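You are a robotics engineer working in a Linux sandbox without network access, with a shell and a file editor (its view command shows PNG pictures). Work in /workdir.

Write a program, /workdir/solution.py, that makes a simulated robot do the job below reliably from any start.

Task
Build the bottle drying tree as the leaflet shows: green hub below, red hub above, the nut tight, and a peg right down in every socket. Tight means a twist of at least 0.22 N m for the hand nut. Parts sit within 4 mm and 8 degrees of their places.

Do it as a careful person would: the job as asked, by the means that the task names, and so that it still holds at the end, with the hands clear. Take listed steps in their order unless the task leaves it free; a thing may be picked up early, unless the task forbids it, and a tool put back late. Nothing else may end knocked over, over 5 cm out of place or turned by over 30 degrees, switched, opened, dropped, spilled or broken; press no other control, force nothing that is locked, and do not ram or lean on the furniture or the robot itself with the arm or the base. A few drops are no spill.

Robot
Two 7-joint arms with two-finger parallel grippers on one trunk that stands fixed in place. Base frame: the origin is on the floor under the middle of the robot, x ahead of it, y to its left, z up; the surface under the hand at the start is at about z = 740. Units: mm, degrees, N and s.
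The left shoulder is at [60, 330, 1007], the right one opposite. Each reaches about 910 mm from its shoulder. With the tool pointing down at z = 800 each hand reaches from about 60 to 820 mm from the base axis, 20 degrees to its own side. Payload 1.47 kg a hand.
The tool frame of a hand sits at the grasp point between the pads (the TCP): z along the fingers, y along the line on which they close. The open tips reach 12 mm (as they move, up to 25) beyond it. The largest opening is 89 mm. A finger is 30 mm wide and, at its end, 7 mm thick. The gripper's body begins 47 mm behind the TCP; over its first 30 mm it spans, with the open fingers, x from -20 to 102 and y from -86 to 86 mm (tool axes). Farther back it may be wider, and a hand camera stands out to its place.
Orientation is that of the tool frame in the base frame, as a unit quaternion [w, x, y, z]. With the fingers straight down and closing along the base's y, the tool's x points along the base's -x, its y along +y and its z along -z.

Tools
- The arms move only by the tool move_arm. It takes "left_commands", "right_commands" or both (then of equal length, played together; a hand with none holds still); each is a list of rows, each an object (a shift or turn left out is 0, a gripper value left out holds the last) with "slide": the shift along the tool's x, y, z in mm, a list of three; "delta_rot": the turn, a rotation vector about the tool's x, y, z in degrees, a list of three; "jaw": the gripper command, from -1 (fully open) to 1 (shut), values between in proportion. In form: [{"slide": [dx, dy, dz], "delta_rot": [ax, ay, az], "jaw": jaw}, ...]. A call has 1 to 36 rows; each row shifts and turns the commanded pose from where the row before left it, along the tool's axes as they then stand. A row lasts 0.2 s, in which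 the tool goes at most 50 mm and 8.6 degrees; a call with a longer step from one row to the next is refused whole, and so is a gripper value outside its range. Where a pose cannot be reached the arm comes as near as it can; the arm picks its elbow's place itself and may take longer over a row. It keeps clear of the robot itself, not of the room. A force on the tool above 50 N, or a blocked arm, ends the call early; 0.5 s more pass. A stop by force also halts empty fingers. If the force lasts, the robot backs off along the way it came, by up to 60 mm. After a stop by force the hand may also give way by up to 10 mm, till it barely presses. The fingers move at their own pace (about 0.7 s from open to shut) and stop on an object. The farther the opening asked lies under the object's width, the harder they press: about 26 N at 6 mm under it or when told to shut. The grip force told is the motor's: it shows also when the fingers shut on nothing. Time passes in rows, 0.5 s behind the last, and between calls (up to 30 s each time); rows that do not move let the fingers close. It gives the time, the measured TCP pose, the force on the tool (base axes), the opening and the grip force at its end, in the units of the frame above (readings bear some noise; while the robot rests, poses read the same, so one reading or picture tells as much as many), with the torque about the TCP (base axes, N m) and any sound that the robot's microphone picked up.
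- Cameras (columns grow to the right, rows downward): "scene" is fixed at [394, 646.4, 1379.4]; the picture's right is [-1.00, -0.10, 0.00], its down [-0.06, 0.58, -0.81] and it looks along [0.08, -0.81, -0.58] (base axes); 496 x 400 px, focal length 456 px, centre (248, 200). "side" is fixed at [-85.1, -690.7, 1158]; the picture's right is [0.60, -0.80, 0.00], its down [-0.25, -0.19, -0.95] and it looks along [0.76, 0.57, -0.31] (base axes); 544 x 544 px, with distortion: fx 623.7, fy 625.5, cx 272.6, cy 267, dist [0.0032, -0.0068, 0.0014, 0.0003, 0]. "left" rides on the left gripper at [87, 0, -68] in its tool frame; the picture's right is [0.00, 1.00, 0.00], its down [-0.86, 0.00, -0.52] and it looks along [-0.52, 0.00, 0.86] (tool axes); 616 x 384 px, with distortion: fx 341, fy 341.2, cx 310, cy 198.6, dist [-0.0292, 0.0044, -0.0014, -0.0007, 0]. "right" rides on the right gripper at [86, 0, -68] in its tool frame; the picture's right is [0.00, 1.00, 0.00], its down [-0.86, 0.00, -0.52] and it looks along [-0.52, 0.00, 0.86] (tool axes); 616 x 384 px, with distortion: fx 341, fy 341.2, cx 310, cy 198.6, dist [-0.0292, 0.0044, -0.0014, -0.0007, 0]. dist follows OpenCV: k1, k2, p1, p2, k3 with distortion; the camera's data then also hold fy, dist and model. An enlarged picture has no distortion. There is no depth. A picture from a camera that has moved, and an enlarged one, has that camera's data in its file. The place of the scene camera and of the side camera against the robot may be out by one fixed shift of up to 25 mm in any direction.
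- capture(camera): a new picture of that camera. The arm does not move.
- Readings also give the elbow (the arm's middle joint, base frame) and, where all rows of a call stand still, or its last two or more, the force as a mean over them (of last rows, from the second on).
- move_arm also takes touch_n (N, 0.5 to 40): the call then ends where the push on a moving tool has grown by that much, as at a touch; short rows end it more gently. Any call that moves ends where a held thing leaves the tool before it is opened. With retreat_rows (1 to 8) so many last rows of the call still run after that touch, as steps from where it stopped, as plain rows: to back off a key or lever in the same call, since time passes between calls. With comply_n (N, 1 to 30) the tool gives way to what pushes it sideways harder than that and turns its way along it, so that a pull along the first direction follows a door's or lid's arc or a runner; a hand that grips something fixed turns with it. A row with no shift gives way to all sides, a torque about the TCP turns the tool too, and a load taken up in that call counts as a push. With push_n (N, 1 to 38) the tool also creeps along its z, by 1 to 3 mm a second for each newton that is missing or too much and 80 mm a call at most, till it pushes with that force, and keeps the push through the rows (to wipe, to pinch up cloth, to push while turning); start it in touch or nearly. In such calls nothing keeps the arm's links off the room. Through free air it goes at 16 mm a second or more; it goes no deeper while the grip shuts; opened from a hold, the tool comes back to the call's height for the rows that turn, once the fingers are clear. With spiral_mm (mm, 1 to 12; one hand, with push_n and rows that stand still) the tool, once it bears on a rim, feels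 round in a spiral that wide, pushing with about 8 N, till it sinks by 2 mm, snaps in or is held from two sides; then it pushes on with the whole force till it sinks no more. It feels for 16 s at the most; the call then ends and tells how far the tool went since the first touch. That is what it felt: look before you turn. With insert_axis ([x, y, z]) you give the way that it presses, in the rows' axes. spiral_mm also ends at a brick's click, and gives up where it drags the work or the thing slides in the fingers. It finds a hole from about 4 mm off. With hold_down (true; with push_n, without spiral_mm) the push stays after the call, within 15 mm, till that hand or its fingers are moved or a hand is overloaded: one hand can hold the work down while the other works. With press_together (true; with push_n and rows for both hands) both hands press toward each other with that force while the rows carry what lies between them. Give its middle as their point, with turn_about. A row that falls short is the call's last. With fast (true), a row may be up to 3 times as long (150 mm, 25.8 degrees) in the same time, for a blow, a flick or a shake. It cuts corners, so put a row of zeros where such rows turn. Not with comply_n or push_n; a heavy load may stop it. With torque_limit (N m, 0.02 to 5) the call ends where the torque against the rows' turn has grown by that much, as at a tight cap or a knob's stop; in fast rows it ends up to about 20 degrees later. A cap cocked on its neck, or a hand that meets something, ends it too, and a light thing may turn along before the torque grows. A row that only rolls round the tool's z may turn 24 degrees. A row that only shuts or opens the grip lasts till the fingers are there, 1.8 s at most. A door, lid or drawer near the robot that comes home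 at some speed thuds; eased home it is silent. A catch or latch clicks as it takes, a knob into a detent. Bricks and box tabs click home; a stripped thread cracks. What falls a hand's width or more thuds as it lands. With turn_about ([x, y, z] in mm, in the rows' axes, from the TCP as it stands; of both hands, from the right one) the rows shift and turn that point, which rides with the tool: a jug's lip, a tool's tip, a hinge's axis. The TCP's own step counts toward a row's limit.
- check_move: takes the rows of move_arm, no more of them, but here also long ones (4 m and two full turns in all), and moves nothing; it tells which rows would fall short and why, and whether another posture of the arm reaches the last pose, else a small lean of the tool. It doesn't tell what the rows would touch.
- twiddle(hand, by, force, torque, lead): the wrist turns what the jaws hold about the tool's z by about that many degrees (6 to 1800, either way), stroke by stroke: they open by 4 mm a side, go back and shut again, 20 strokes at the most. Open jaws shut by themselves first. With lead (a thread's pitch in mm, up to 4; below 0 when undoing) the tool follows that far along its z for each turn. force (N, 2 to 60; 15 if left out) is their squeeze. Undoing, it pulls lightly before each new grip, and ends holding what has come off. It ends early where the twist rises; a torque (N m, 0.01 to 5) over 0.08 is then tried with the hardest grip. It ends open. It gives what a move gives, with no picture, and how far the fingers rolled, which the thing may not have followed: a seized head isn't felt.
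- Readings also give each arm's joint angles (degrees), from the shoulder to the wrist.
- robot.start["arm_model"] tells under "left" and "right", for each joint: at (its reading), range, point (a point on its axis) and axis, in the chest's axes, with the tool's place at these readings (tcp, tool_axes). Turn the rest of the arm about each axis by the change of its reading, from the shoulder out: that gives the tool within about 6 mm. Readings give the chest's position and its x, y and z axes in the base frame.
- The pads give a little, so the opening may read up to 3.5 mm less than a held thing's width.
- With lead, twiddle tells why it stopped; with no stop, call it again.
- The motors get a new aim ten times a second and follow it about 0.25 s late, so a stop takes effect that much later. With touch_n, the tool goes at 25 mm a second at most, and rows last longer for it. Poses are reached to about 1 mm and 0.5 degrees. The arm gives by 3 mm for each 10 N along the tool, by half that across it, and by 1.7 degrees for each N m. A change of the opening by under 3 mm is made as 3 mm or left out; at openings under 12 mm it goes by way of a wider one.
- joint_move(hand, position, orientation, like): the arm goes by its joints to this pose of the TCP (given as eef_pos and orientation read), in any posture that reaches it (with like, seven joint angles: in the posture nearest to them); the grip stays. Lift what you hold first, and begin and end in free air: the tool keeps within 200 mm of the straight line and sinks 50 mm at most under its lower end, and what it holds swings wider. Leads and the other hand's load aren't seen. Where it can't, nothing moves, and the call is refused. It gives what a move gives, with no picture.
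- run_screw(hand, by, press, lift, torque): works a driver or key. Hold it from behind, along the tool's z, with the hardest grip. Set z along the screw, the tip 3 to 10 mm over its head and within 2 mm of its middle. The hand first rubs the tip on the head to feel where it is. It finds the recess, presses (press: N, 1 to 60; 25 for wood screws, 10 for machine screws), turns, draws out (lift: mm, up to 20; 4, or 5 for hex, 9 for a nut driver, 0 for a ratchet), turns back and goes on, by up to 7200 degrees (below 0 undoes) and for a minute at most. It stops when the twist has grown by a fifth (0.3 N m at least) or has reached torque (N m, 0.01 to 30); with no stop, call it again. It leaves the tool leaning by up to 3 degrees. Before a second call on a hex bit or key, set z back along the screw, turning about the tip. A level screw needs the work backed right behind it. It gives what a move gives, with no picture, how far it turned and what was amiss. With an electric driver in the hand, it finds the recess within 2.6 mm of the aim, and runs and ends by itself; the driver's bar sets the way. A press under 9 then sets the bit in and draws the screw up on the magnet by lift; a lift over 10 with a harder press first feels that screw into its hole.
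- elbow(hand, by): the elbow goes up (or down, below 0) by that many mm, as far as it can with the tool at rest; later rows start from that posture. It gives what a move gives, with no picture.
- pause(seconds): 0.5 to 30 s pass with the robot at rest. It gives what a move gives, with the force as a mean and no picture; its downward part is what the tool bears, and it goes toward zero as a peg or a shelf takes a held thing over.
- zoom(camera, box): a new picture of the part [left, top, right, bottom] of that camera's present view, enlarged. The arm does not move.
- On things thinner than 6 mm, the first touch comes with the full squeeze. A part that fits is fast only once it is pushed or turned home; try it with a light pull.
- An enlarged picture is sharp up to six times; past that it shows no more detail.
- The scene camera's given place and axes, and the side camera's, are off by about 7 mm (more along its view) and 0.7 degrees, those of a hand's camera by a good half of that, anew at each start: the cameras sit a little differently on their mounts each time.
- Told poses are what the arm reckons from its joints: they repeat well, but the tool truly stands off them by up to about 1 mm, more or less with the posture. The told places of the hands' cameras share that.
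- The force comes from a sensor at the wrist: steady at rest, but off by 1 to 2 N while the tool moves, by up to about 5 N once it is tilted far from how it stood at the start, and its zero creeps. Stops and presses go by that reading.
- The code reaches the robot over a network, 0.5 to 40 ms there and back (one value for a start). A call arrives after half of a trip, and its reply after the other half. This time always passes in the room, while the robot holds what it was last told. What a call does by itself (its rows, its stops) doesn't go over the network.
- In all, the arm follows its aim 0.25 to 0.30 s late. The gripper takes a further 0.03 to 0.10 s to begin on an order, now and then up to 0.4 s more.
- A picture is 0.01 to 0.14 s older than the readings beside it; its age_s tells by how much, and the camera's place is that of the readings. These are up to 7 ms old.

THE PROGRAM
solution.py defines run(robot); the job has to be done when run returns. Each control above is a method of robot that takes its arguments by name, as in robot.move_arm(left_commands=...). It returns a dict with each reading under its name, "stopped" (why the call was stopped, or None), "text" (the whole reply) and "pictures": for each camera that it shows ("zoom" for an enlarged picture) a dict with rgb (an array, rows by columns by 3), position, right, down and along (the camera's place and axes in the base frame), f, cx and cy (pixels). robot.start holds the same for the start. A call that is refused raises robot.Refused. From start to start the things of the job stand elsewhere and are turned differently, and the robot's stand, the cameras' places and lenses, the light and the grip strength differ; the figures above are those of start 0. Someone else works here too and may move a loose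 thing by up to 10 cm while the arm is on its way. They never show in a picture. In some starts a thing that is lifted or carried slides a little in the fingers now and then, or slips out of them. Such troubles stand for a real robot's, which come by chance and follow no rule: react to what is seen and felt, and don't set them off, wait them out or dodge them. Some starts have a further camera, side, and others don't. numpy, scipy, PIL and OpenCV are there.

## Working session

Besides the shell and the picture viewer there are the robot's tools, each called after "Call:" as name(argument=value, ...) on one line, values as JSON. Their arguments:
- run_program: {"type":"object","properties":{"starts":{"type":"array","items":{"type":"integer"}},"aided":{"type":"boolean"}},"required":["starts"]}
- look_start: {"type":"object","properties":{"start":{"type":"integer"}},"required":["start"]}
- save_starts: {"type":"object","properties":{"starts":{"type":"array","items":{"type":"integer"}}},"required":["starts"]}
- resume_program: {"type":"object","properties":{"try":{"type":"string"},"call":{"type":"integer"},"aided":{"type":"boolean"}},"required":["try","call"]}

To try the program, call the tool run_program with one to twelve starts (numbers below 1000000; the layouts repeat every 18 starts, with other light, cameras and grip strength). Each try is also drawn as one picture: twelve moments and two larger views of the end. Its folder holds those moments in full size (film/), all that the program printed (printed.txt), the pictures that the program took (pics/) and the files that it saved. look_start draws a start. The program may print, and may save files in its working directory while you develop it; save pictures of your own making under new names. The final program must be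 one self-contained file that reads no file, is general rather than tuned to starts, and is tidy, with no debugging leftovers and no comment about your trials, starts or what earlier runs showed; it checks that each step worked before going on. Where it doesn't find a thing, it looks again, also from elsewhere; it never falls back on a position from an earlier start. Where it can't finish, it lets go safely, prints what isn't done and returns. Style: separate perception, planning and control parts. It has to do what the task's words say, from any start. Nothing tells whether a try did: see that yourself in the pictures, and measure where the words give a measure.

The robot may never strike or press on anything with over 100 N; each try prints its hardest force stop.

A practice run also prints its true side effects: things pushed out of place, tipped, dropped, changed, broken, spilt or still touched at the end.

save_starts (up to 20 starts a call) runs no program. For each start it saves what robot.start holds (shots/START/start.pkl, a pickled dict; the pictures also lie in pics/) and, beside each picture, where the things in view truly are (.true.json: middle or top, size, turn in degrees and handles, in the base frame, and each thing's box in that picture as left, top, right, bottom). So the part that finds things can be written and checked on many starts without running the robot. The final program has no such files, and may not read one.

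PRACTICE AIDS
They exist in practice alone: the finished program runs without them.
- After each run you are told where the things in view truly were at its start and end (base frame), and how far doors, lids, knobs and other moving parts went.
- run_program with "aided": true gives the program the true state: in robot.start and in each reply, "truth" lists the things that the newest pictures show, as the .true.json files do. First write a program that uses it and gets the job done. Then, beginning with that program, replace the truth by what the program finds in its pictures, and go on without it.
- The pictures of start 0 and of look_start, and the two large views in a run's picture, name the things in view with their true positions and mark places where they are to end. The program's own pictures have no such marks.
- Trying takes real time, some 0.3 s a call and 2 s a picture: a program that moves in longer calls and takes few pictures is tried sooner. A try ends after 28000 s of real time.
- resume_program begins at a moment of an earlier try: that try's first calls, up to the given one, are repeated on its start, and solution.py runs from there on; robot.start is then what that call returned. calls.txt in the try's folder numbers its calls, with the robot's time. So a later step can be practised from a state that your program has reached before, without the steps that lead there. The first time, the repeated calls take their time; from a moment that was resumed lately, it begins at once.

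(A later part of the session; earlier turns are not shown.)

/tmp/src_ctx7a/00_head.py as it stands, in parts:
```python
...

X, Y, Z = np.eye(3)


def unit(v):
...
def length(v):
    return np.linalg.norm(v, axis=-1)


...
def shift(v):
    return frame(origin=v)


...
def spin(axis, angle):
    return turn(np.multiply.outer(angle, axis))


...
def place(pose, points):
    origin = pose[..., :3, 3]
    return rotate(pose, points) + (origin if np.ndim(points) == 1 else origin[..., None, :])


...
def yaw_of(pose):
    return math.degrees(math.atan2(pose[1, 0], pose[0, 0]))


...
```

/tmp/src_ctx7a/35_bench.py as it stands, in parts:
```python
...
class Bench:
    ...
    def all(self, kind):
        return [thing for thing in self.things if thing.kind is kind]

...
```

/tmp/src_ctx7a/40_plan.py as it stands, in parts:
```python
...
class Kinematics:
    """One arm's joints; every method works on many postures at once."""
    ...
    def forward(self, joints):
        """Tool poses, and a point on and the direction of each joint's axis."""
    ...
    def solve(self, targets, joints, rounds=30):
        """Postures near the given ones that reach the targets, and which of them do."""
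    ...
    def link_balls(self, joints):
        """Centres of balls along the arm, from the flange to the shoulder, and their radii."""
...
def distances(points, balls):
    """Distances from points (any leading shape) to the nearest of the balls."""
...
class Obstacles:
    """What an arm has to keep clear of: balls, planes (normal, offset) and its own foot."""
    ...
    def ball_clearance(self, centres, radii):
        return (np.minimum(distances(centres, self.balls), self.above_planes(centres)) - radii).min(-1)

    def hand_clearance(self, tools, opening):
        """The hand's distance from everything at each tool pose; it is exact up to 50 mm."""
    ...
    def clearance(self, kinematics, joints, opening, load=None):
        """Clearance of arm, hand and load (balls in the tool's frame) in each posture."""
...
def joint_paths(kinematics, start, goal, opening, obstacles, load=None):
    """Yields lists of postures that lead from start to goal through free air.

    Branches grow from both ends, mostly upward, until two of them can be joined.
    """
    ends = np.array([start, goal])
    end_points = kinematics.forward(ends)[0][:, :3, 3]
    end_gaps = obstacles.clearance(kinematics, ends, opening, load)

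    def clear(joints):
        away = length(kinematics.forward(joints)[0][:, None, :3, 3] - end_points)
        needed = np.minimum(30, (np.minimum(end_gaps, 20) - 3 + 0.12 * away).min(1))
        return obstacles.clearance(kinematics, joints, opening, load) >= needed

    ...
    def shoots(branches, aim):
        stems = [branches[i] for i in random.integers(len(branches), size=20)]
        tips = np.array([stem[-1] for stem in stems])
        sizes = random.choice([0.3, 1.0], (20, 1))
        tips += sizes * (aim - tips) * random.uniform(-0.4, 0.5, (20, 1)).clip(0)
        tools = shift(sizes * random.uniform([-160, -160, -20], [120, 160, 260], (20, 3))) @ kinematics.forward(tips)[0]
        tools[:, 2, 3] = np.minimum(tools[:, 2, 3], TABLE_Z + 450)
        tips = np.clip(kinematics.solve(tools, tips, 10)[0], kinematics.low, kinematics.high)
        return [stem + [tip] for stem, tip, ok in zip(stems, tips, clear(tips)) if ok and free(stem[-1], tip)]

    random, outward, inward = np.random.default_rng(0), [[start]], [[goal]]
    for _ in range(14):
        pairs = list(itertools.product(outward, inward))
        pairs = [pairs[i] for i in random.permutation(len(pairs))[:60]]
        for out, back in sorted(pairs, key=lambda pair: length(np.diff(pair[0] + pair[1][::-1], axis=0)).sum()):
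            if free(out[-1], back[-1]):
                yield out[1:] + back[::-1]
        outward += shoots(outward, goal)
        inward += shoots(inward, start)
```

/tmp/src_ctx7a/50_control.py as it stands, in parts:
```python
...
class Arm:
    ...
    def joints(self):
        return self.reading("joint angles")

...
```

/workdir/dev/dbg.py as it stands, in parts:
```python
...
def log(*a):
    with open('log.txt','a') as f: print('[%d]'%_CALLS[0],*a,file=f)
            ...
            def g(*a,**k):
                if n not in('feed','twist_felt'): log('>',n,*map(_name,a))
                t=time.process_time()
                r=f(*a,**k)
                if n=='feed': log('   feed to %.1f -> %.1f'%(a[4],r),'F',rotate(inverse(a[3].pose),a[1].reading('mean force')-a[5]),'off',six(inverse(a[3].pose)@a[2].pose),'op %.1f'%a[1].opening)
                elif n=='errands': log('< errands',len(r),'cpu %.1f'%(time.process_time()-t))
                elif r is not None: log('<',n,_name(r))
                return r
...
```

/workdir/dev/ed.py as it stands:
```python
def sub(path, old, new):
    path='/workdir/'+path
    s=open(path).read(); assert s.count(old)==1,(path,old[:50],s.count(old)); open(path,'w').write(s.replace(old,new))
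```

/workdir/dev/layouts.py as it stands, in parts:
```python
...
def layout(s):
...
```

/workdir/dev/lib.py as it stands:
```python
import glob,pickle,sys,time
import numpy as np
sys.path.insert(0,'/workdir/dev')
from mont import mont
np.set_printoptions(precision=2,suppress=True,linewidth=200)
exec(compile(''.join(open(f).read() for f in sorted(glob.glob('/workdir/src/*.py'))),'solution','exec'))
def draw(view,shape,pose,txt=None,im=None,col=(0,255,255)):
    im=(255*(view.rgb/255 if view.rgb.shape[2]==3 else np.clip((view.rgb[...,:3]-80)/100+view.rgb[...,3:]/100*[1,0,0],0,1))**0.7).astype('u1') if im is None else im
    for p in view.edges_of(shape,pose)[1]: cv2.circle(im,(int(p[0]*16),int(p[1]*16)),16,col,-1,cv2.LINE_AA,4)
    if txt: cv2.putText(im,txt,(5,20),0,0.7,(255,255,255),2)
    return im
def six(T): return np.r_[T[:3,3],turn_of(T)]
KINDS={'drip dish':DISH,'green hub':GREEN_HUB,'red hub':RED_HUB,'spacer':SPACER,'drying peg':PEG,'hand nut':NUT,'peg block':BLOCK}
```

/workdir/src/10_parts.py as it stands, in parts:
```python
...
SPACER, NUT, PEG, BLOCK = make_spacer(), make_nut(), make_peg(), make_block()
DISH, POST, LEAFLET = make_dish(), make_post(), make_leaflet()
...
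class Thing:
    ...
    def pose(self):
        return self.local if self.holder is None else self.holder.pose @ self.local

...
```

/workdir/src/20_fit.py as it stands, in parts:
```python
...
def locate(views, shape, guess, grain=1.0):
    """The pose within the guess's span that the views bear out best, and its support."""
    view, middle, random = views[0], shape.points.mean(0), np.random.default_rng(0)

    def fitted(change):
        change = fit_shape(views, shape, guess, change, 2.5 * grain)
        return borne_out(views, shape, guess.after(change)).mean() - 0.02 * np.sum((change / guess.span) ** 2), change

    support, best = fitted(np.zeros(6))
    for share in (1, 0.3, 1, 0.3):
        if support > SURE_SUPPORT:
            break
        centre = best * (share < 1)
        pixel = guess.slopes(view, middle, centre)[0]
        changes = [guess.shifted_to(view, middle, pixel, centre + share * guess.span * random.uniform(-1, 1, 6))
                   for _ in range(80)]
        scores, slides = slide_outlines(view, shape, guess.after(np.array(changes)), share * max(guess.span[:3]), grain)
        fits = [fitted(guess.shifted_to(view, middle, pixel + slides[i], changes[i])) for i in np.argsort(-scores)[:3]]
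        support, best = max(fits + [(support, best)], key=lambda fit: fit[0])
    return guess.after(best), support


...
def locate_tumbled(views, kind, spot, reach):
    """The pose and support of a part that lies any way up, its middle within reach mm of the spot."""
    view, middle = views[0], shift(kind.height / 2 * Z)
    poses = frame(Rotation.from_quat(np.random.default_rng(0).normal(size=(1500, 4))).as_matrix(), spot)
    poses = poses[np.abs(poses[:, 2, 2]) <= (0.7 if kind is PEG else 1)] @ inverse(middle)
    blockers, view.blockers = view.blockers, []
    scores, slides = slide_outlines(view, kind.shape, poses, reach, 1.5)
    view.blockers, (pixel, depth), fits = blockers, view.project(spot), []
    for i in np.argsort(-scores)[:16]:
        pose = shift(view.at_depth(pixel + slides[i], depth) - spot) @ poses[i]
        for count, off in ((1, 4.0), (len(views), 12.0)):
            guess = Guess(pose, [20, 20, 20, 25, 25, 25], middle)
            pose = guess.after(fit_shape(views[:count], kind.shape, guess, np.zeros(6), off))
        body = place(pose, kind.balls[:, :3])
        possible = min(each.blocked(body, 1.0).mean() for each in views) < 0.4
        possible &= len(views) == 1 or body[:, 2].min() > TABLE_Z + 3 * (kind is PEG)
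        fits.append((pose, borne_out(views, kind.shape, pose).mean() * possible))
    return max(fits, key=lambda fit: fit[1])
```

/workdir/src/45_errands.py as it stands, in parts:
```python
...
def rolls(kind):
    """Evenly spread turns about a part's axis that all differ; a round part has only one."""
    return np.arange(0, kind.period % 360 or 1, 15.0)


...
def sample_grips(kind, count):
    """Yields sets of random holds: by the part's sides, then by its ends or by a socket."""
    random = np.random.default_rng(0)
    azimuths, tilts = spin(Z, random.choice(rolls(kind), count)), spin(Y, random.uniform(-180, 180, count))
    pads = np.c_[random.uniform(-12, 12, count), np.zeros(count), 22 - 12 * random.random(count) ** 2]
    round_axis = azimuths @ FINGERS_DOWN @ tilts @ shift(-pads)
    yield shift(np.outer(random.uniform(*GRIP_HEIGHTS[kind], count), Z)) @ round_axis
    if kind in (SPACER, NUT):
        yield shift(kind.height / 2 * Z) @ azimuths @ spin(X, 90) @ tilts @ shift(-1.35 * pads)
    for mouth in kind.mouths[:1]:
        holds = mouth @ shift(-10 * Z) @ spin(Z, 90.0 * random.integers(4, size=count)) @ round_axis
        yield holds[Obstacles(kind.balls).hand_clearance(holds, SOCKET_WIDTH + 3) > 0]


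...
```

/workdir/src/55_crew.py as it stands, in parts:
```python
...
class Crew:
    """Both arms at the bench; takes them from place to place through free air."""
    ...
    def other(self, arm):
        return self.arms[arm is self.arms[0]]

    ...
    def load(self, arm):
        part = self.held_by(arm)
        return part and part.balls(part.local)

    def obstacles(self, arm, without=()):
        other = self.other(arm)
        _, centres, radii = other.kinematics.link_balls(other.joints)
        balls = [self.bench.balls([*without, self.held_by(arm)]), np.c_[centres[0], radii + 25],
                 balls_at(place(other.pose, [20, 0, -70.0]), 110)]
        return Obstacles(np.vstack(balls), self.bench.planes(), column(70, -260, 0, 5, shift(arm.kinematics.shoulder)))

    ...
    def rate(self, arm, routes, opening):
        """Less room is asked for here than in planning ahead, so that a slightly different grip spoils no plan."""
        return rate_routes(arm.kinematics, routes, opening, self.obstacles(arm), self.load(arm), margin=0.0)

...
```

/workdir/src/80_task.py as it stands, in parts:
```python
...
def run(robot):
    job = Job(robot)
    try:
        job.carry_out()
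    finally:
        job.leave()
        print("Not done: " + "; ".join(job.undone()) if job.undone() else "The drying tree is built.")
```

```bash
cd /workdir && cp -r src /tmp/src_ctx8a; n=$(grep -n "did not go on" runs/024_start109/log.txt | cut -d: -f1); sed -n "$((n-26)),$((n+34))p" runs/024_start109/log.txt | grep -v "stop: move_arm touch" | tr -s ' ' | cut -c1-130
```

```text
[209] fit 37 spacer sup 0.90 at [674.94 242.7 739.22] yaw 46.0 op 48.0 d [-0.05 -0.43 -0.29 0. -0. -0.06]
[212] fit 38 spacer sup 1.00 at [675. 243.25 739.39] yaw 46.0 op 48.0 d [ 0.44 0.34 0.17 -0. -0. 0.03]
[214] > slide_on left spacer[674. 244. 800.] spacer[450. -20. 834.]
[218] > take_bearings left spacer[450. -19. 966.] post[450. -20. 932.]
[226] fit 39 spacer sup 0.98 at [20.88 -0.01 32.55] yaw -125.5 op 30.0 d [ 0.02 0.12 -0.1 0.14 -0.03 -0. ]
[226] fit 40 spacer sup 0.98 at [21. -0.01 32.51] yaw -125.4 op 30.0 d [ 0.02 0.06 -0.15 0.47 -0.01 -0.03]
[226] fit 41 post sup 0.86 at [450.02 -19.56 931.88] yaw 6.5 op 30.0 d [ 0.49 -0.1 -0.62 0. 0. -0.39]
[238] feed to 107.0 -> 106.7 F [-0.01 0. 0.06] off [ -1.08 0.67 106.72 0.32 0.33 -0.32] op 30.0
[246] feed to 86.5 -> 96.2 F [-0.01 -0.38 0.32] off [-1.21 0.39 96.22 0.32 0.33 -0.32] op 30.0
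[250] feed to 86.5 -> 96.8 F [ 0.05 -2.62 1.08] off [-1.22 0.15 96.78 -0.28 0.18 2.74] op 30.0
[254] feed to 86.5 -> 97.3 F [ 0.4 -2.43 1.51] off [-0.74 0.89 97.29 0.03 0.35 -3.27] op 30.0
[260] feed to 86.5 -> 97.2 F [ 0.23 -2.75 1.21] off [-0.8 0.44 97.18 -0.08 0.42 5.79] op 30.0
[266] feed to 86.5 -> 97.0 F [-0.2 -2.05 0.65] off [-0.64 0.33 96.96 -0.08 0.54 -6.13] op 30.0
[270] feed to 86.5 -> 97.6 F [-0.17 -2.31 0.65] off [-0.5 0.43 97.63 0.22 0.16 8.74] op 30.0
[276] feed to 86.5 -> 97.0 F [ 0.81 -2.45 1.18] off [-0.91 0.1 96.99 0.07 0.39 -9.01] op 30.0
[277] SETBACK the spacer did not go on the post
[280] > survey 
[289] fit 42 dish sup 0.72 at [452.28 -19.74 740.23] yaw 6.5 op 30.0 d [-31.61 -52.48 0.23 0. -0. -0. ]
[290] fit 43 block sup 0.95 at [522.46 194.25 739.99] yaw -82.5 op 30.0 d [-4.42 -0.97 -0.01 0.03 -0.01 -0.07]
[296] fit 44 block sup 0.97 at [ 463.94 -346.34 739.94] yaw 44.5 op 88.8 d [-0.89 0.4 -0.06 -0. -0.01 0.07]
[297] fit 45 red hub sup 0.95 at [ 309.26 -245.29 739.72] yaw -3.7 op 88.8 d [ 0.72 1.22 -0.28 -0.01 -0. 0.05]
[298] fit 46 nut sup 0.88 at [ 472.63 -213.94 739.88] yaw -24.5 op 88.8 d [ 0.55 0.32 -0.12 0.01 -0. 0.1 ]
[306] > inspect_held left
[310] fit 47 spacer sup 0.95 at [20.87 0.06 32.2 ] yaw -125.5 op 88.8 d [ 0.06 0.23 0.27 0.01 -0.02 0.01]
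[310] > inspect_tree 
[313] fit 48 post sup 0.95 at [449.92 -19.47 932.86] yaw 6.8 op 88.8 d [-2.32 0.54 0.36 0.01 -0.04 0.26]
[316] > slide_on left spacer[ 301. 391. 1097.] spacer[450. -19. 834.]
[319] > take_bearings left spacer[450. -20. 965.] post[450. -19. 932.]
[327] fit 49 spacer sup 1.00 at [20.96 -0.02 32.51] yaw -125.5 op 30.0 d [-0.03 -0.21 -0.29 0.11 0.08 -0. ]
[327] fit 50 spacer sup 1.00 at [21.05 -0.02 32.48] yaw -125.4 op 30.0 d [-0.04 -0.28 -0.33 0.41 0.07 0.08]
[327] fit 51 post sup 0.86 at [450.13 -19.43 932.05] yaw 6.6 op 30.0 d [ 0.09 -0.01 -0.45 0. 0. -0.15]
[339] feed to 107.0 -> 106.9 F [ 0.44 -0.22 -0.18] off [ -0.14 0.19 106.88 -0.01 -0.33 0.1 ] op 30.0
[348] feed to 86.5 -> 86.7 F [-0.17 0.1 0.08] off [-0.57 -0.06 86.68 -0.01 -0.33 0.1 ] op 30.0
[356] feed to 6.0 -> 5.8 F [-0.03 0.05 0. ] off [-0.42 -0.48 5.78 -0.01 -0.33 0.1 ] op 30.0
[361] feed to -10.0 -> 0.3 F [0.07 0.05 0.3 ] off [-0.4 -0.28 0.28 -0.01 -0.33 0.1 ] op 30.0
[361] > let_go left spacer[450. -19. 834.]
[364] > height_in spacer[450. -19. 834.] spacer[450. -19. 834.]
[367] fit 52 spacer sup 0.96 at [450.66 -19.48 833.98] yaw -173.1 op 48.0 d [-0.53 0.12 0.43 0.09 -0.37 0.26]
[367] < height_in 0.43
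[367] > inspect_tree 
[370] fit 53 post sup 0.96 at [449.88 -19.84 931.82] yaw 7.3 op 48.0 d [-0.3 -0.38 -0.22 0.02 0.01 0.64]
[374] > pick errand(0.82 right red hub[ 309. -245. 740.] tilt -30 to red hub[450. -20. 874.]) 60.00
[378] fit 54 red hub sup 0.99 at [ 310.1 -244.94 739.89] yaw 176.2 op 50.0 d [-0.81 -0.4 -0.11 -0. 0. -0.08]
[381] fit 55 red hub sup 0.99 at [ 310.11 -244.9 740.12] yaw 176.1 op 50.0 d [-0.01 -0.05 0.23 0. 0. -0.12]
[384] fit 56 red hub sup 1.00 at [ 309.95 -244.94 740.29] yaw 176.1 op 50.0 d [ 0.16 0.05 0.17 0. -0. -0.01]
[386] > slide_on right red hub[ 310. -245. 800.] red hub[450. -20. 874.]
[390] > take_bearings right red hub[450. -20. 965.] post[450. -20. 932.]
[398] fit 57 red hub sup 0.99 at [27.98 0.01 59.21] yaw -130.6 op 32.0 d [-0.11 -0.07 -0.05 -0.09 -0.03 0.07]
```

```bash
cd /workdir && python3 - <<'E'
import glob,re
tot=0
for f in sorted(glob.glob('runs/02*/log.txt')):
    ctx=None; L=[]
    for l in open(f):
        m=re.match(r'\[\d+\] > (\w+)',l)
        if m and m.group(1) in('slide_on','let_go','survey'):
            if ctx=='slide_on':
                tot+=1
                if len(L)>4: print(f[5:17],name,' | '.join(L[:-2]))
            ctx=m.group(1); L=[]; name=l.split()[4][:6] if ctx=='slide_on' else ''
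        m=re.match(r'\[\d+\]\s+feed to (\S+) -> (\S+) F .*off \[(.*)\]',l)
        if m and ctx=='slide_on':
            o=[float(x) for x in m.group(3).split()]; L.append('%s (%.1f %.1f; %.0f)'%(m.group(2),o[0],o[1],o[5]))
print(tot)
E
n=$(grep -n "SETBACK" runs/024_start112/log.txt | head -1 | cut -d: -f1); sed -n "$((n-3)),$((n+62))p" runs/024_start112/log.txt | grep -v "stop: move_arm touch\|block sup\|dish sup\|hub sup\|nut sup\|> lose" | tr -s ' ' | cut -c1-130
```

```text
020_start21/ spacer 106.2 (0.1 -0.2; 0) | 95.8 (-0.1 -0.1; 0) | 86.8 (-0.3 -0.2; 3)
020_start38/ spacer 107.5 (0.5 0.2; 0) | 95.8 (-0.1 0.3; 0) | 95.4 (-0.5 -0.0; 3) | 85.9 (-0.6 0.0; -3)
020_start41/ spacer 106.8 (0.1 0.1; 0) | 95.6 (0.1 -0.0; 0) | 96.0 (0.0 -0.0; 3) | 87.0 (-0.1 -0.1; -3)
024_start108 green 167.0 (0.1 0.8; -0) | 155.7 (-0.0 -0.1; -0) | 146.2 (-0.4 -0.1; 3)
024_start109 spacer 106.7 (-1.1 0.7; -0) | 96.2 (-1.2 0.4; -0) | 96.8 (-1.2 0.1; 3) | 97.3 (-0.7 0.9; -3) | 97.2 (-0.8 0.4; 6) | 97.0 (-0.6 0.3; -6)
024_start113 spacer 106.9 (-0.4 0.0; -0) | 96.0 (-0.5 -0.5; -0) | 88.0 (-0.4 -0.6; 3)
024_start115 spacer 107.0 (0.5 0.8; 0) | 96.3 (-0.2 0.3; 0) | 86.1 (-0.4 0.2; 3)
024_start129 spacer 106.6 (0.0 1.1; -0) | 95.8 (-0.9 0.5; -0) | 87.0 (-1.0 0.1; 3)
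158
[213] > slide_on left spacer[586. 246. 800.] spacer[652. 77. 834.]
[214] stop: joint_move stopped (left hand): the held thing left the tool; the commanded pose is now the measured one
[214] SOUND heard thud
[214] SETBACK the left arm was stopped: stopped (left hand): the held thing left the tool; the commanded pose is now the measured 
[215] > survey 
[240] > track_down spacer[626. 255. 866.]
[251] tumbled 44 spacer sup 0.63 at [373.58 322.19 749.19] yaw 36.0 op 88.9 axis [-0.97 -0.07 0.23]
[252] tumbled 45 spacer sup 0.44 at [553.04 104.25 759.56] yaw 62.1 op 88.9 axis [ 0.91 -0.25 0.33]
[253] tumbled 46 spacer sup 0.45 at [592.14 164.45 776.74] yaw 31.5 op 88.9 axis [ 0.49 -0.82 0.29]
[254] tumbled 47 spacer sup 0.40 at [596.86 54.62 773.39] yaw -71.1 op 88.9 axis [-0.88 -0.44 -0.18]
[255] tumbled 48 spacer sup 0.44 at [637.31 134.57 776.59] yaw -174.1 op 88.9 axis [-0.13 0.97 -0.19]
[256] tumbled 49 spacer sup 0.42 at [674.03 0.34 793.18] yaw -125.5 op 88.9 axis [-0.37 0.78 -0.5 ]
[257] tumbled 50 spacer sup 0.39 at [694.16 116.85 759. ] yaw -165.6 op 88.9 axis [0.76 0.52 0.4 ]
[258] tumbled 51 spacer sup 0.41 at [691.22 37.5 755.86] yaw 120.0 op 88.9 axis [ 0.6 -0.55 0.58]
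[259] tumbled 52 spacer sup 0.38 at [726.72 140.03 766.75] yaw 93.1 op 88.9 axis [-0.77 -0.55 -0.32]
[260] tumbled 53 spacer sup 0.55 at [718.12 65.27 742.2 ] yaw 39.8 op 88.9 axis [ 0.8 -0.15 0.59]
[261] tumbled 54 spacer sup 0.95 at [522.82 208.74 755.81] yaw -67.0 op 88.9 axis [-0.91 -0.41 -0. ]
[262] tumbled 55 spacer sup 0.41 at [587.56 655.49 745.03] yaw -161.2 op 88.9 axis [-0.04 0.53 0.85]
[263] tumbled 56 spacer sup 0.66 at [352.77 478.93 778.29] yaw 168.4 op 88.9 axis [-0.07 -0.78 -0.62]
[264] tumbled 57 spacer sup 0.40 at [648.55 660.9 746.61] yaw 115.8 op 88.9 axis [-0.04 0.56 0.83]
[265] tumbled 58 spacer sup 0.66 at [336.48 316.32 764.88] yaw 74.8 op 88.9 axis [ 0.97 0.07 -0.23]
[274] tumbled 59 spacer sup 0.83 at [523.09 208.51 754.78] yaw -65.5 op 88.9 axis [-0.91 -0.41 0. ]
[274] > regain spacer[626. 255. 866.] [523.09 208.51 754.78 78.42 -51.74 -49.92]
[277] > inspect_tree 
[281] fit 60 post sup 0.95 at [651.31 76.89 932.53] yaw -0.2 op 88.9 d [-0.79 -0.67 0.03 0.01 0. -0.19]
[284] > plan_relay 
[284] < plan_relay errand(2.35 left spacer[523. 209. 755.] tilt 73 to spacer[440. 280. 740.])
[284] > pick errand(2.35 left spacer[523. 209. 755.] tilt 73 to spacer[440. 280. 740.]) 60.00
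[289] fit 61 spacer sup 0.98 at [486.63 192.14 754.78] yaw 108.2 op 47.9 d [-0.05 -0.11 0.03 -0.31 -0.15 -0.09]
[292] fit 62 spacer sup 0.98 at [486.47 192.19 754.97] yaw 107.5 op 47.9 d [ 0.18 -0.12 -0.12 0.02 -0.03 -0.08]
[295] fit 63 spacer sup 0.93 at [486.44 192.03 754.86] yaw 107.5 op 47.9 d [-0.11 0.13 -0.09 0. -0.01 -0.08]
[297] > set_down left spacer[487. 192. 815.] spacer[440. 280. 740.]
[301] > take_bearings left spacer[440. 280. 758.]
[307] fit 64 spacer sup 0.99 at [-37.41 0.02 30.39] yaw -175.1 op 30.0 d [-0.58 0.03 -0.02 0.06 -0.42 -1.36]
[307] fit 65 spacer sup 0.99 at [-37.41 0.02 30.39] yaw -174.6 op 30.0 d [-0.58 0.03 -0.02 0.06 -0.42 -1.49]
[313] feed to 6.0 -> 6.6 F [-0.02 -0.25 0.13] off [-0.29 0.36 6.57 -0.08 0.22 -0.13] op 30.0
[318] feed to -10.0 -> 0.2 F [-0.17 -0.22 0.63] off [-0.24 0.39 0.19 -0.12 0.28 -0.31] op 30.0
[318] > let_go left spacer[440. 280. 740.]
[321] > survey 
[333] fit 67 spacer sup 1.00 at [438.95 281.43 740.02] yaw -90.5 op 88.9 d [-3.03 -3.85 0.02 -0. 0. -0.51]
[354] > pick errand(1.30 left spacer[439. 281. 740.] tilt -44 to spacer[652. 77. 834.]) 60.00
[359] fit 72 spacer sup 1.00 at [440.98 280.58 739.41] yaw 89.7 op 47.5 d [-0.83 -2.04 -0.59 0. 0. 0.24]
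[362] fit 73 spacer sup 0.88 at [440.7 280.51 739.44] yaw 89.4 op 47.5 d [-0.07 0.28 0.03 0. 0. -0.35]
[365] fit 74 spacer sup 0.99 at [440.79 280.39 739.51] yaw 89.4 op 47.5 d [-0.12 -0.08 0.07 0. 0. 0.01]
[367] stop: move_arm stopped in row 8 (left hand): the held thing left the tool; the commanded pose is now the measured one
[367] SETBACK stopped in row 8 (left hand): the held thing left the tool; the commanded pose is now the measured one
[369] > survey 
```

```bash
cd /workdir/dev && cat mock.py; tail -n +13 layouts.py
```

```text
"""Kinematic dry run: no pictures, no contact; checks that the planning always finds a way."""
from layouts import *
import lib
class Refused(Exception): pass
class Mock:
    Refused=Refused
    def __init__(self,s):
        self.start=pickle.load(open(f'/workdir/shots/{s}/start.pkl','rb'))
        self.things,self.kin=layout(s)
        self.j={a:np.array(self.start[a+'_joint angles'],float) for a in self.kin}; self.op={a:88.8 for a in self.kin}; self.n=0
    def tool(self,a): return self.kin[a].forward(self.j[a])[0][0]
    def reply(self,stopped=None,**k):
        self.n+=1; r=dict(stopped=stopped,**k)
        for a in self.kin:
            T=self.tool(a); r.update({a+'_eef_pos':T[:3,3],a+'_orientation':np.roll(Rotation.from_matrix(T[:3,:3]).as_quat(),1),a+'_joint angles':self.j[a],a+'_opening':self.op[a],a+'_finger_force':26,a+'_mean force':[0,0,0],a+'_moment':[0,0,0]})
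        return r
    def pause(self,seconds): return self.reply()
    def capture(self,camera): return self.reply(pictures=self.start['pictures'])
    def joint_move(self,hand,position,orientation,like): self.j[hand]=np.array(like); return self.reply()
    def twiddle(self,**k): return self.reply('tight')
    def move_arm(self,touch_n=None,**k):
        (key,rows),=k.items(); a=key.split('_')[0]; T=self.tool(a)
        for r in rows:
            if 'jaw' in r: self.op[a]=(1-r['jaw'])/2*89 if r['jaw']<1 else (self.op[a]-18 if self.op[a]<70 else 0)
            T=T@shift(r.get('slide',[0,0,0]))@turn(r.get('delta_rot',[0,0,0]))
            j,ok=self.kin[a].solve(T[None],self.j[a][None],100); self.j[a]=j[0]
            if not ok[0] and length(self.tool(a)[:3,3]-T[:3,3])>3: print('   row short by',length(self.tool(a)[:3,3]-T[:3,3]),j)
        return self.reply()
rng=np.random.default_rng(0)
def noise(*s): return nudge(rng.normal(size=6)*s)
Arm.holds=lambda self,part:True
Arm.tighten=lambda self,t,p:t
Scout.close_up=lambda *a:None
Scout.pinpoint=lambda *a:None
def _survey(self):
    if not self.bench.things:
        for _ in itertools.islice(self.crew.lookouts(),4): pass
        self.bench.things=self.crew.arms[0].link.robot.things
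        self.bench.outline=np.float32([[[170,-700]],[[1100,-700]],[[1100,700]],[[170,700]]])
        d=self.bench.one(DISH); self.bench.things.append(Thing(POST,shift(SHOULDER_Z*Z),d))
    self.crew.stand_back()
Scout.survey=_survey
Scout.calibrate=lambda self,arm:self.calibrated.add(arm)
Scout.sight=lambda self,arm,thing,reach=20:thing.pose
def _confirm(self,arm,part,within=8):
    if within>5: part.put(part.pose@noise(.3,.3,.1,*(2*[.7*(part.kind is PEG and not part.tumbled)]),.5),part.holder)
Scout.confirm=_confirm
def _tb(self,arm,part,landmark=None):
    L=self.crew.leeway(arm); LEE.append(length((L[0]-L[1])[:3,3]))
    for t in L: arm.feel_to(t)
    part.local=part.local@noise(.3,.3,.5,.3,.3,.5)
Scout.take_bearings=_tb; LEE=[]
def _hi(self,part,seat,tries=3,expected=0.0):
    for arm in self.crew.viewpoints(place(seat.pose,0.8*part.kind.height*Z),tries*[200],[25,45,65],across=seat.pose[:3,2]):
        return 2.5*(part.kind is PEG and PRESS)
Scout.height_in=_hi; PRESS=True
def _feed(self,arm,part,seat,height,idle,limit,step=1):
    arm.line_to(shift((max(height,0)-seat.height_of(part))*seat.pose[:3,2])@arm.pose); return seat.height_of(part)
Fitter.feed=_feed
_ph=Fitter.press_home
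def _p(self,peg,seat): _ph(self,peg,seat); return 0
Fitter.press_home=_p
def tilt(h): return round(np.degrees(np.arctan2(h[2,0],-h[2,2])))
_pick=Fitter.pick; PICKS=[]
def _pk(self,e,lift=LIFT): PICKS.append('%s%d:%.1f'%(e.arm.side[0],tilt(e.hold),e.cost)); return _pick(self,e,lift)
Fitter.pick=_pk
_enter=Crew.enter
def _e(self,arm,routes,opening,extra_cost=0.0):
    try: return _enter(self,arm,routes,opening,extra_cost)
    except NoWay:
        print('   enter failed in',sys._getframe(1).f_code.co_name,arm.side,'feasible',np.isfinite(self.rate(arm,routes,opening)[0]).sum(),'of',len(routes),'now clear %.1f'%self.obstacles(arm).clearance(arm.kinematics,arm.joints,arm.opening,self.load(arm))[0]); raise
Crew.enter=_e
if __name__=='__main__':
    for s in map(int,sys.argv[1:]):
        t=time.process_time(); r=Mock(s); PICKS.clear(); LEE.clear(); run(r); print(s,'calls',r.n,'cpu %.0f'%(time.process_time()-t),*PICKS,'min leeway %.0f'%min(LEE),flush=True)
    for side in(1,-1):
        P=[t for (n,c),t in T.items() if n=='drying peg' and c[1]*side>0]
        b=Thing(BLOCK,upright(*np.mean([t['centre'][:2] for t in P],0),740,P[0]['yaw'])); things.append(b)
        things+=[Thing(PEG,h,b) for h in BLOCK_HOLES]
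    l=next(((*c[:2],t['yaw']) for (n,c),t in T.items() if n=='leaflet'),LEAF.get(s,(900,-300,-90)))
    things.append(Thing(LEAFLET,upright(l[0],l[1],740,l[2]+90)@shift([-96,0,0])))
    st=pickle.load(open(f'/workdir/shots/{s}/start.pkl','rb'))
    chest=frame(np.transpose(st['chest axes']),st['chest position'])
    return things,{a:Kinematics(st['arm_model'][a],chest) for a in('left','right')}
```

```bash
cd /workdir/dev && cat > mock3.py <<'E'
"""Kinematic dry runs on perturbed layouts."""
from mock import *
class Perturbed(Mock):
    def __init__(self,seed):
        super().__init__(seed%18); g=np.random.default_rng(seed)
        M=shift([g.uniform(-30,45),g.uniform(-60,60),0])
        for t in self.things:
            if t.holder is None:
                yaw=0 if t.kind is LEAFLET else g.uniform(-12,12) if t.kind is BLOCK else g.uniform(0,360)
                t.local=M@shift(np.r_[g.uniform(-8,8,2),0])@t.local@spin(Z,yaw)
        self.M=M[:2,3].round()
if __name__=='__main__':
    for s in range(int(sys.argv[1]),int(sys.argv[2])):
        t=time.process_time(); r=Perturbed(s); PICKS.clear(); LEE.clear(); run(r)
        print(s,s%18,r.M,'calls',r.n,'cpu %.0f'%(time.process_time()-t),*PICKS,flush=True)
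E
export OMP_NUM_THREADS=1; nohup python3 mock3.py 0 36 > /tmp/m3a.txt 2>&1 &
cd /workdir/dev; OMP_NUM_THREADS=1 nohup python3 mock3.py 36 72 > /tmp/m3b.txt 2>&1 &
cd /workdir/dev; OMP_NUM_THREADS=1 python3 - <<'E'
from layouts import *
R={}
for s in range(18):
    T,k=layout(s)
    for t in T:
        if t.holder is None:
            p=t.pose[:3,3]; R.setdefault(t.kind.name,[]).append([p[0],p[1],min(length((p-a.shoulder)[:2]) for a in k.values())])
for n,v in R.items(): v=np.array(v); print(n,v.min(0).round(),v.max(0).round(),np.sort(v[:,2])[-4:].round())
E
```

```text
dish [ 381. -148.  404.] [651. 192. 643.] [622. 624. 631. 643.]
green hub [ 296. -108.  260.] [610. 438. 573.] [445. 455. 546. 573.]
red hub [ 309. -328.  263.] [562. -47. 541.] [491. 500. 530. 541.]
spacer [430. -24. 372.] [730. 522. 677.] [621. 628. 666. 677.]
nut [ 473. -361.  429.] [777.  55. 742.] [667. 678. 690. 742.]
block [ 417. -510.  361.] [756. 546. 708.] [610. 617. 694. 708.]
leaflet [ 549. -447.  503.] [867. 104. 827.] [752. 808. 808. 827.]
```

```bash
sleep 570; grep -c "is built" /tmp/m3?.txt; grep -h -A1 "Not done" /tmp/m3?.txt | cut -c1-150
```

```text
/tmp/m3a.txt:11
/tmp/m3b.txt:14
Not done: the nut tight; peg 1 in the green hub; peg 2 in the green hub; peg 3 in the green hub; peg 4 in the green hub; peg 1 in the red hub; peg 2 i
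4 4 [41.  1.] calls 183 cpu 29 l-48:1.2 l-44:1.7 l-30:1.2
--
Not done: peg 4 in the green hub; peg 1 in the red hub; peg 2 in the red hub; peg 3 in the red hub; peg 4 in the red hub
6 6 [ 10. -19.] calls 357 cpu 103 l-48:1.0 l-44:1.3 r-30:1.1 l0:1.5 l-45:1.2 l15:1.0 r15:1.0
--
Not done: the nut tight; peg 1 in the green hub; peg 2 in the green hub; peg 3 in the green hub; peg 4 in the green hub; peg 1 in the red hub; peg 2 i
9 9 [ 35. -26.] calls 183 cpu 21 l-48:1.5 l-44:1.4 r-30:1.0
```

```bash
sleep 575; cat /tmp/m3?.txt | grep -v "twist of\|is built\|^Not done" | cut -c1-140 | uniq -c | grep -v "calls 5[0-9][0-9]" | head -50
```

```text
      1 0 0 [ 18. -28.] calls 627 cpu 30 l-48:1.2 l-44:1.7 r-30:0.8 r0:1.2 l30:0.9 r-30:0.8 r15:0.8 r-15:0.8 l65:1.4 l-15:0.9 l-15:0.9 r-15:0.8
      1 1 1 [ 8. 54.] calls 625 cpu 35 l-42:1.2 l-44:1.6 r-30:0.8 r0:1.2 l15:0.9 l-15:0.9 l-15:0.8 r-15:0.8 r-30:0.9 r-30:0.9 l-15:0.8 r15:0.8
      1 2 2 [-10. -24.] calls 649 cpu 58 l-48:1.2 l-44:1.5 r-30:0.9 r16:1.4 l0:1.2 r-45:1.6 r-15:0.9 r-15:0.9 l-15:0.8 l-45:1.1 r15:0.9 l-15:0.8 l-1
      1 3 3 [-24. -32.] calls 631 cpu 30 l-48:1.2 l-44:1.7 r-30:0.9 r0:1.3 r30:1.0 r15:1.0 r-15:0.9 l-15:0.8 l-45:1.2 r-15:0.9 l-15:0.9 l-15:0.8
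      8 Setback with the nut tight: no hand can get at the nut
      1 4 4 [41.  1.] calls 183 cpu 29 l-48:1.2 l-44:1.7 l-30:1.2
      1 5 5 [30. 37.] calls 628 cpu 29 l-42:1.3 l-44:1.3 r-30:0.9 r0:1.3 r-45:2.0 r15:1.0 l15:1.0 l15:0.9 l-45:1.4 r30:1.0 l15:0.9 r-15:0.9
      1    enter failed in perch right feasible 1 of 1 now clear 20.0
      1 Setback with peg 4 in the green hub: there is no clear way for the right arm
      1    enter failed in perch right feasible 1 of 1 now clear 20.0
      1 Setback with peg 4 in the green hub: there is no clear way for the right arm
      1    enter failed in perch right feasible 1 of 1 now clear 20.0
      1 Setback with peg 4 in the green hub: there is no clear way for the right arm
      1    enter failed in perch right feasible 1 of 1 now clear 20.0
      1 Setback with peg 4 in the green hub: there is no clear way for the right arm
      1    enter failed in perch right feasible 1 of 1 now clear 20.0
      1 Setback with peg 4 in the green hub: there is no clear way for the right arm
      1    enter failed in perch right feasible 1 of 1 now clear 20.0
      1 Setback with peg 4 in the green hub: there is no clear way for the right arm
      1    enter failed in perch right feasible 1 of 1 now clear 20.0
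      1 Setback with peg 4 in the green hub: there is no clear way for the right arm
      1    enter failed in perch right feasible 1 of 1 now clear 20.0
      1 Setback with peg 4 in the green hub: there is no clear way for the right arm
      1    enter failed in perch right feasible 1 of 1 now clear 20.0
      1 6 6 [ 10. -19.] calls 357 cpu 103 l-48:1.0 l-44:1.3 r-30:1.1 l0:1.5 l-45:1.2 l15:1.0 r15:1.0
      1 7 7 [17. 48.] calls 629 cpu 33 l-42:1.1 l-44:1.6 r-30:0.9 r0:1.2 r30:1.0 l15:1.0 l-15:0.8 r-15:0.8 l-15:0.9 l15:0.9 r-15:0.9 r-15:0.8
      1    row short by 21.339225339199153 [[  10.57   66.08    0.58   28.     -0.06  132.02 -119.31]]
      1 8 8 [-5. 58.] calls 627 cpu 31 l-48:0.9 l-44:1.3 l-30:0.9 l0:1.3 r30:1.3 l15:0.9 l15:0.9 r-15:0.9 r0:1.0 l-30:0.9 r-15:0.9 l-15:0.8
      8 Setback with the nut tight: no hand can get at the nut
      1 9 9 [ 35. -26.] calls 183 cpu 21 l-48:1.5 l-44:1.4 r-30:1.0
      1 10 10 [ 42. -35.] calls 632 cpu 26 l-48:1.3 l-44:1.7 r-30:0.8 r0:1.3 r-15:0.9 r30:0.9 l-15:0.9 r-15:0.8 l65:1.3 l15:0.9 l-15:0.9 r-15:0.9
      1 11 11 [-20.  -0.] calls 630 cpu 27 l-42:1.1 l-44:1.4 r-30:0.9 r0:1.4 l-45:1.0 r-15:0.9 l-15:0.8 l-30:0.8 r30:0.9 r-15:0.9 r15:0.9 l-15:0.7
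      1 12 12 [-11.  54.] calls 621 cpu 29 l-48:1.3 l-44:1.4 r-30:0.8 r0:1.2 l30:0.9 l-15:0.9 l-15:0.8 r-15:0.8 r-15:0.8 l-15:0.8 r-30:0.8 r-30:0.7
      1 13 13 [35. 43.] calls 623 cpu 23 l-48:1.4 l-44:1.5 r-30:0.9 r0:1.3 l30:1.2 r-45:1.1 l-15:1.0 r-15:0.9 l65:1.5 l30:1.2 r-15:0.8 r-15:0.8
      1 14 14 [ 32. -17.] calls 655 cpu 70 l-48:1.1 l-44:1.3 l-30:1.0 r4:1.2 l0:1.4 l30:1.0 r15:1.0 l15:0.9 l-15:0.9 r65:1.4 r-15:0.9 r-15:0.9 l-15:
      1 15 15 [22. 38.] calls 620 cpu 28 l-42:1.1 l-44:1.4 l-30:1.1 r0:1.3 r30:1.1 r15:1.0 l15:1.0 l-15:0.9 l-45:1.2 r15:1.0 l15:1.0 r-15:0.9
      1 16 16 [13. -8.] calls 626 cpu 25 l-42:1.6 l-44:1.4 r-30:0.9 r0:1.3 r-45:1.5 l30:1.2 l15:1.2 r15:1.0 l-45:1.5 l15:1.0 r15:1.0 r-15:0.9
      1 17 17 [ 33. -41.] calls 616 cpu 29 l-42:1.2 r-44:1.6 r-30:0.8 r0:1.2 r-15:0.9 r30:0.9 l-15:0.8 l-15:0.9 l15:0.9 r-30:0.8 r-15:0.7 l-15:0.7
      1 18 0 [-0. 26.] calls 626 cpu 29 l-48:1.2 l-44:1.7 r-30:0.8 r0:1.2 l30:1.0 l15:1.0 r-15:0.8 r-15:0.9 r-45:1.1 l-15:0.8 l-15:0.8 r-15:0.7
      1 19 1 [ 2. 51.] calls 622 cpu 31 l-48:1.1 l-44:1.6 r-30:0.8 r0:1.2 r-15:0.9 r-30:0.9 l-15:0.8 r-15:0.7 l15:0.9 l-15:0.9 l-15:0.8 r-15:0.8
      1 20 2 [-9. -5.] calls 647 cpu 54 l-48:1.2 l-44:1.6 r-30:0.9 r16:1.4 l0:1.2 l-45:1.4 r-15:0.9 l-15:0.8 r-15:0.8 r-45:1.3 r-15:0.9 l-30:0.8 l-1
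      1    row short by 12.295329173033743 [[15.69 59.03 10.13 28.   15.27 77.3   5.56]]
      1    row short by 44.48661942975499 [[13.52 61.38 21.73 28.    4.17 78.74  8.08]]
      1 21 3 [29. 13.] calls 660 cpu 68 l-42:1.4 l-44:1.7 l-30:1.2 r4:1.2 l0:1.4 l-45:1.2 r15:1.0 l-15:0.9 l-15:0.9 r65:1.5 r15:0.9 r-15:0.9 l-15:0.
      1 22 4 [ -3. -36.] calls 654 cpu 74 l-48:1.2 l-44:1.6 r-30:1.0 r4:1.1 l0:2.1 r65:2.1 r15:1.0 l15:0.9 l-15:0.9 l-45:1.2 r30:1.0 r-15:1.0 l15:0.
      1 23 5 [22. 17.] calls 635 cpu 27 l-42:1.2 l-44:1.4 r-30:0.9 r0:1.3 l-45:1.4 r-30:1.0 r15:1.0 l15:0.9 r65:1.4 r15:1.0 l15:1.0 l15:0.9
      1 24 6 [ -5. -11.] calls 626 cpu 24 l-48:1.1 l-44:1.3 r-30:1.0 l0:1.4 l-45:1.2 r30:1.1 l15:1.0 r15:0.9 r30:1.1 l15:1.0 l30:1.0 r-15:0.9
      1 25 7 [-18. -60.] calls 631 cpu 31 r-42:1.5 r-44:1.5 r-30:0.8 r0:1.2 l30:1.0 r30:0.9 l-15:0.8 r-15:0.8 l-15:1.0 l-15:0.9 r-30:0.9 r15:0.8
      1 26 8 [  7. -32.] calls 629 cpu 29 l-48:1.1 l-44:1.3 r-30:0.9 l0:1.3 r-30:1.0 r-15:0.9 l15:0.9 l-15:0.8 r-15:0.9 r15:0.9 l-30:0.9 l-15:0.9
      1 27 9 [ 22. -22.] calls 651 cpu 57 l-48:1.3 l-44:1.4 r-30:1.0 r4:1.3 l0:1.9 r65:2.7 r15:1.0 l-15:0.8 l-15:0.8 r30:1.2 l-45:1.1 r-15:0.9 l-15:
```

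```bash
cd /workdir/dev && cat /tmp/m3?.txt | grep -B1 -A1 "^Not done" | grep -v "^Not done" | cut -c1-100; grep -c "is built" /tmp/m3?.txt; grep -h "enter failed" /tmp/m3?.txt | cut -c1-60 | uniq -c; OMP_NUM_THREADS=1 python3 - <<'E'
from mock3 import *
import mock
r=Perturbed(6); k=r.kin['right']
print(r.start['arm_model']['right']['range'])
for e in (0,5,10,15,20,24,28,35):
    j=np.array([0,60,0,e,0,90,0.]); T,p,d=k.forward(j); print(e,round(length(p[0,4]-k.shoulder)),round(length(place(T[0],[0,0,-250.])-k.shoulder)),end='; ')
E0=Crew.enter
def e(self,arm,routes,opening,extra_cost=0.0):
    try: return E0(self,arm,routes,opening,extra_cost)
    except NoWay:
        pickle.dump((arm.kinematics.__dict__,arm.joints,self.rate(arm,routes,opening)[1][0],arm.opening,self.obstacles(arm).__dict__,self.other(arm).pose),open('/tmp/stuck.pkl','wb')); print(arm.joints.round(),arm.pose.round(2),self.rate(arm,routes,opening)[1][0].round(),self.other(arm).pose[:3,3]); os._exit(0)
Crew.enter=e
import functools; print=functools.partial(print,flush=True)
run(r)
E
```

```text
Setback with the nut tight: no hand can get at the nut
4 4 [41.  1.] calls 183 cpu 29 l-48:1.2 l-44:1.7 l-30:1.2
--
   enter failed in perch right feasible 1 of 1 now clear 20.0
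6 6 [ 10. -19.] calls 357 cpu 103 l-48:1.0 l-44:1.3 r-30:1.1 l0:1.5 l-45:1.2 l15:1.0 r15:1.0
--
Setback with the nut tight: no hand can get at the nut
9 9 [ 35. -26.] calls 183 cpu 21 l-48:1.5 l-44:1.4 r-30:1.0
--
Setback with the nut tight: no hand can get at the nut
56 2 [ 24. -58.] calls 181 cpu 25 l-48:1.2 l-44:1.6 r-30:1.0
/tmp/m3a.txt:27
/tmp/m3b.txt:31
      9    enter failed in perch right feasible 1 of 1 now clear 20.
[[-175.0, 175.0], [-116.0, 118.0], [-175.0, 175.0], [-3.0, 181.0], [-175.0, 175.0], [-95.0, 178.0], [-175.0, 175.0]]
0 636 712; 5 641 717; 10 645 721; 15 647 723; 20 649 724; 24 649 724; 28 648 723; 35 645 719; The nut took a twist of 0.31 N m.
   enter failed in e right feasible 1 of 1 now clear 20.0
[ 60.  48.  -5.  63. -27.  70. -84.] [[ -0.76   0.5    0.42 515.81]
 [  0.44   0.87  -0.24 187.14]
 [ -0.48   0.    -0.88 895.74]
 [  0.     0.     0.     1.  ]] [  38.  -48.  -29.  122.  -21.  102. -141.] [ 319.98  400.02 1129.99]
```

```bash
cd /workdir/dev && OMP_NUM_THREADS=1 python3 - <<'E'
from layouts import *
kd,j0,j1,op,od,oth=pickle.load(open('/tmp/stuck.pkl','rb'))
k=Kinematics.__new__(Kinematics); k.__dict__=kd; o=Obstacles(**od)
def parts(J):
    tools,c,r=k.link_balls(J)
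    hand = place(tools, [[0, 0, 0], [90, 0, -85], [0, 0, -100.0]])
    return np.c_[o.hand_clearance(tools,op),o.ball_clearance(c,r+10),length(hand[:, :, None] - c[:, None, 4:]).min((1, 2)) - 110,(distances(c[:, :4], o.foot) - r[:4]).min(1)].round(1)
print(op,parts(np.array([j0,j1])))
print(parts(np.linspace(j0,j1,12)).T)
T=k.forward(j0)[0][0]
for name,d in (('up',Z),('back',-T[:3,2]),('-x',-X),('+y',Y)):
    J,ok=k.solve(shift(np.outer(np.arange(0,200,20),d))@T,np.tile(j0,(10,1))); print(name,ok.all(),parts(J).min(1))
t=time.time(); print(next(joint_paths(k,j0,j1,op,o),None),time.time()-t)
E
```

```text
0.0 [[ 20.   21.2 172.  422.4]
 [ 50.  263.4  91.5 259.7]]
[[ 20.   12.2  50.   50.   50.   50.   50.   50.   50.   50.   50.   50. ]
 [ 21.2  54.3 108.4 172.8 241.3 283.2 285.7 285.8 283.6 279.  272.2 263.4]
 [172.  169.2 166.2 163.  159.6 156.1 146.  135.3 124.4 113.5 102.5  91.5]
 [422.4 413.1 402.7 391.1 378.3 364.4 349.5 333.5 316.4 298.4 279.5 259.7]]
up False [20.  12.5  8.4  5.1  3.8  4.8  8.  13.3 13.6 33. ]
back False [ 20.    6.4  -7.3 -19.7 -30.5 -39.  -45.  -48.2 -56.3 -61.7]
-x True [ 20.   11.1   2.7  -3.8  -8.3 -10.4 -10.   -7.2  -2.1   5.1]
+y False [  20.     7.2   -5.6   21.2    2.4  -31.2  -71.8  -85.4 -100.3 -116.1]
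None 4.272544622421265
```

```bash
cd /workdir/dev && pkill -f mock3.py; cat /tmp/m3?.txt | grep -A1 "^Not done" | grep calls | cut -c1-30; grep -c "is built" /tmp/m3?.txt; python3 - <<'E'
from ed import sub
sub('src/00_head.py','''X, Y, Z = np.eye(3)
''','''X, Y, Z = np.eye(3)
RANDOM = np.random.default_rng(0)
''')
sub('src/20_fit.py','view, middle, random = views[0], shape.points.mean(0), np.random.default_rng(0)','view, middle = views[0], shape.points.mean(0)')
sub('src/20_fit.py','guess.span * random.uniform','guess.span * RANDOM.uniform')
sub('src/20_fit.py','np.random.default_rng(0).normal','RANDOM.normal')
sub('src/45_errands.py','''    random = np.random.default_rng(0)
    azimuths, tilts = spin(Z, random.choice(rolls(kind), count)), spin(Y, random.uniform(-180, 180, count))
    pads = np.c_[random.uniform(-12, 12, count), np.zeros(count), 22 - 12 * random.random(count) ** 2]
''','''    azimuths, tilts = spin(Z, RANDOM.choice(rolls(kind), count)), spin(Y, RANDOM.uniform(-180, 180, count))
    pads = np.c_[RANDOM.uniform(-12, 12, count), np.zeros(count), 22 - 12 * RANDOM.random(count) ** 2]
''')
sub('src/45_errands.py','np.outer(random.uniform(*GRIP','np.outer(RANDOM.uniform(*GRIP')
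sub('src/45_errands.py','90.0 * random.integers','90.0 * RANDOM.integers')
sub('src/40_plan.py','''    Branches grow from both ends, mostly upward, until two of them can be joined.
''','''    Branches grow from both ends, mostly upward, until two of them can be joined.
    The longer that takes, the less room is asked for near the ends.
''')
sub('src/40_plan.py','np.minimum(end_gaps, 20) - 3','np.minimum(end_gaps, room) - 3')
sub('src/40_plan.py','for i in random.integers(len(branches)','for i in RANDOM.integers(len(branches)')
sub('src/40_plan.py','sizes = random.choice','sizes = RANDOM.choice')
sub('src/40_plan.py','(aim - tips) * random.uniform','(aim - tips) * RANDOM.uniform')
sub('src/40_plan.py','sizes * random.uniform([-160, -160, -20]','sizes * RANDOM.uniform([-160, -160, -50]')
sub('src/40_plan.py','''    random, outward, inward = np.random.default_rng(0), [[start]], [[goal]]
    for _ in range(14):
''','''    outward, inward = [[start]], [[goal]]
    for room in np.minimum(np.arange(27, 8, -1), 20):
''')
sub('src/40_plan.py','in random.permutation','in RANDOM.permutation')
E
grep -n "random" ../src/*.py; cat lib.py | head -12; OMP_NUM_THREADS=1 python3 - <<'E'
from mock3 import *
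kd,j0,j1,op,od,oth=pickle.load(open('/tmp/stuck.pkl','rb'))
k=Kinematics.__new__(Kinematics); k.__dict__=kd; o=Obstacles(**od)
for i in range(6):
    t=time.time(); p=next(joint_paths(k,j0,j1,op,o),None); print(p and (len(p),min(o.clearance(k,np.linspace(a,b,60),op).min() for a,b in zip([j0]+p,p))),round(time.time()-t,1))
r=Perturbed(56)
for t in r.things:
    if t.holder is None: print(t.kind.name,t.pose[:3,3].round(),round(yaw_of(t.pose)))
E
```

```text
4 4 [41.  1.] calls 183 cpu 29
6 6 [ 10. -19.] calls 357 cpu 
9 9 [ 35. -26.] calls 183 cpu 
56 2 [ 24. -58.] calls 181 cpu
/tmp/m3a.txt:28
/tmp/m3b.txt:31
../src/00_head.py:20:RANDOM = np.random.default_rng(0)
../src/45_errands.py:77:    """Yields sets of random holds: by the part's sides, then by its ends or by a socket."""
../src/45_errands.py:79:    pads = np.c_[RANDOM.uniform(-12, 12, count), np.zeros(count), 22 - 12 * RANDOM.random(count) ** 2]
import glob,pickle,sys,time
import numpy as np
sys.path.insert(0,'/workdir/dev')
from mont import mont
np.set_printoptions(precision=2,suppress=True,linewidth=200)
exec(compile(''.join(open(f).read() for f in sorted(glob.glob('/workdir/src/*.py'))),'solution','exec'))
def draw(view,shape,pose,txt=None,im=None,col=(0,255,255)):
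    im=(255*(view.rgb/255 if view.rgb.shape[2]==3 else np.clip((view.rgb[...,:3]-80)/100+view.rgb[...,3:]/100*[1,0,0],0,1))**0.7).astype('u1') if im is None else im
    for p in view.edges_of(shape,pose)[1]: cv2.circle(im,(int(p[0]*16),int(p[1]*16)),16,col,-1,cv2.LINE_AA,4)
    if txt: cv2.putText(im,txt,(5,20),0,0.7,(255,255,255),2)
    return im
def six(T): return np.r_[T[:3,3],turn_of(T)]
(6, np.float64(18.34677598589039)) 2.1
(5, np.float64(17.01715135728071)) 2.1
(3, np.float64(19.914249016901582)) 0.3
(4, np.float64(13.515744976474032)) 2.6
(5, np.float64(19.531037205803898)) 1.9
(4, np.float64(19.313158247121116)) 2.4
dish [647.  -4. 740.] -87
green hub [469. 142. 740.] 65
red hub [ 540. -221.  740.] 114
spacer [684. 295. 740.] 126
nut [ 809. -199.  740.] 161
block [492. 313. 740.] -67
block [ 594. -346.  740.] -86
leaflet [ 880. -175.  740.] 7
```

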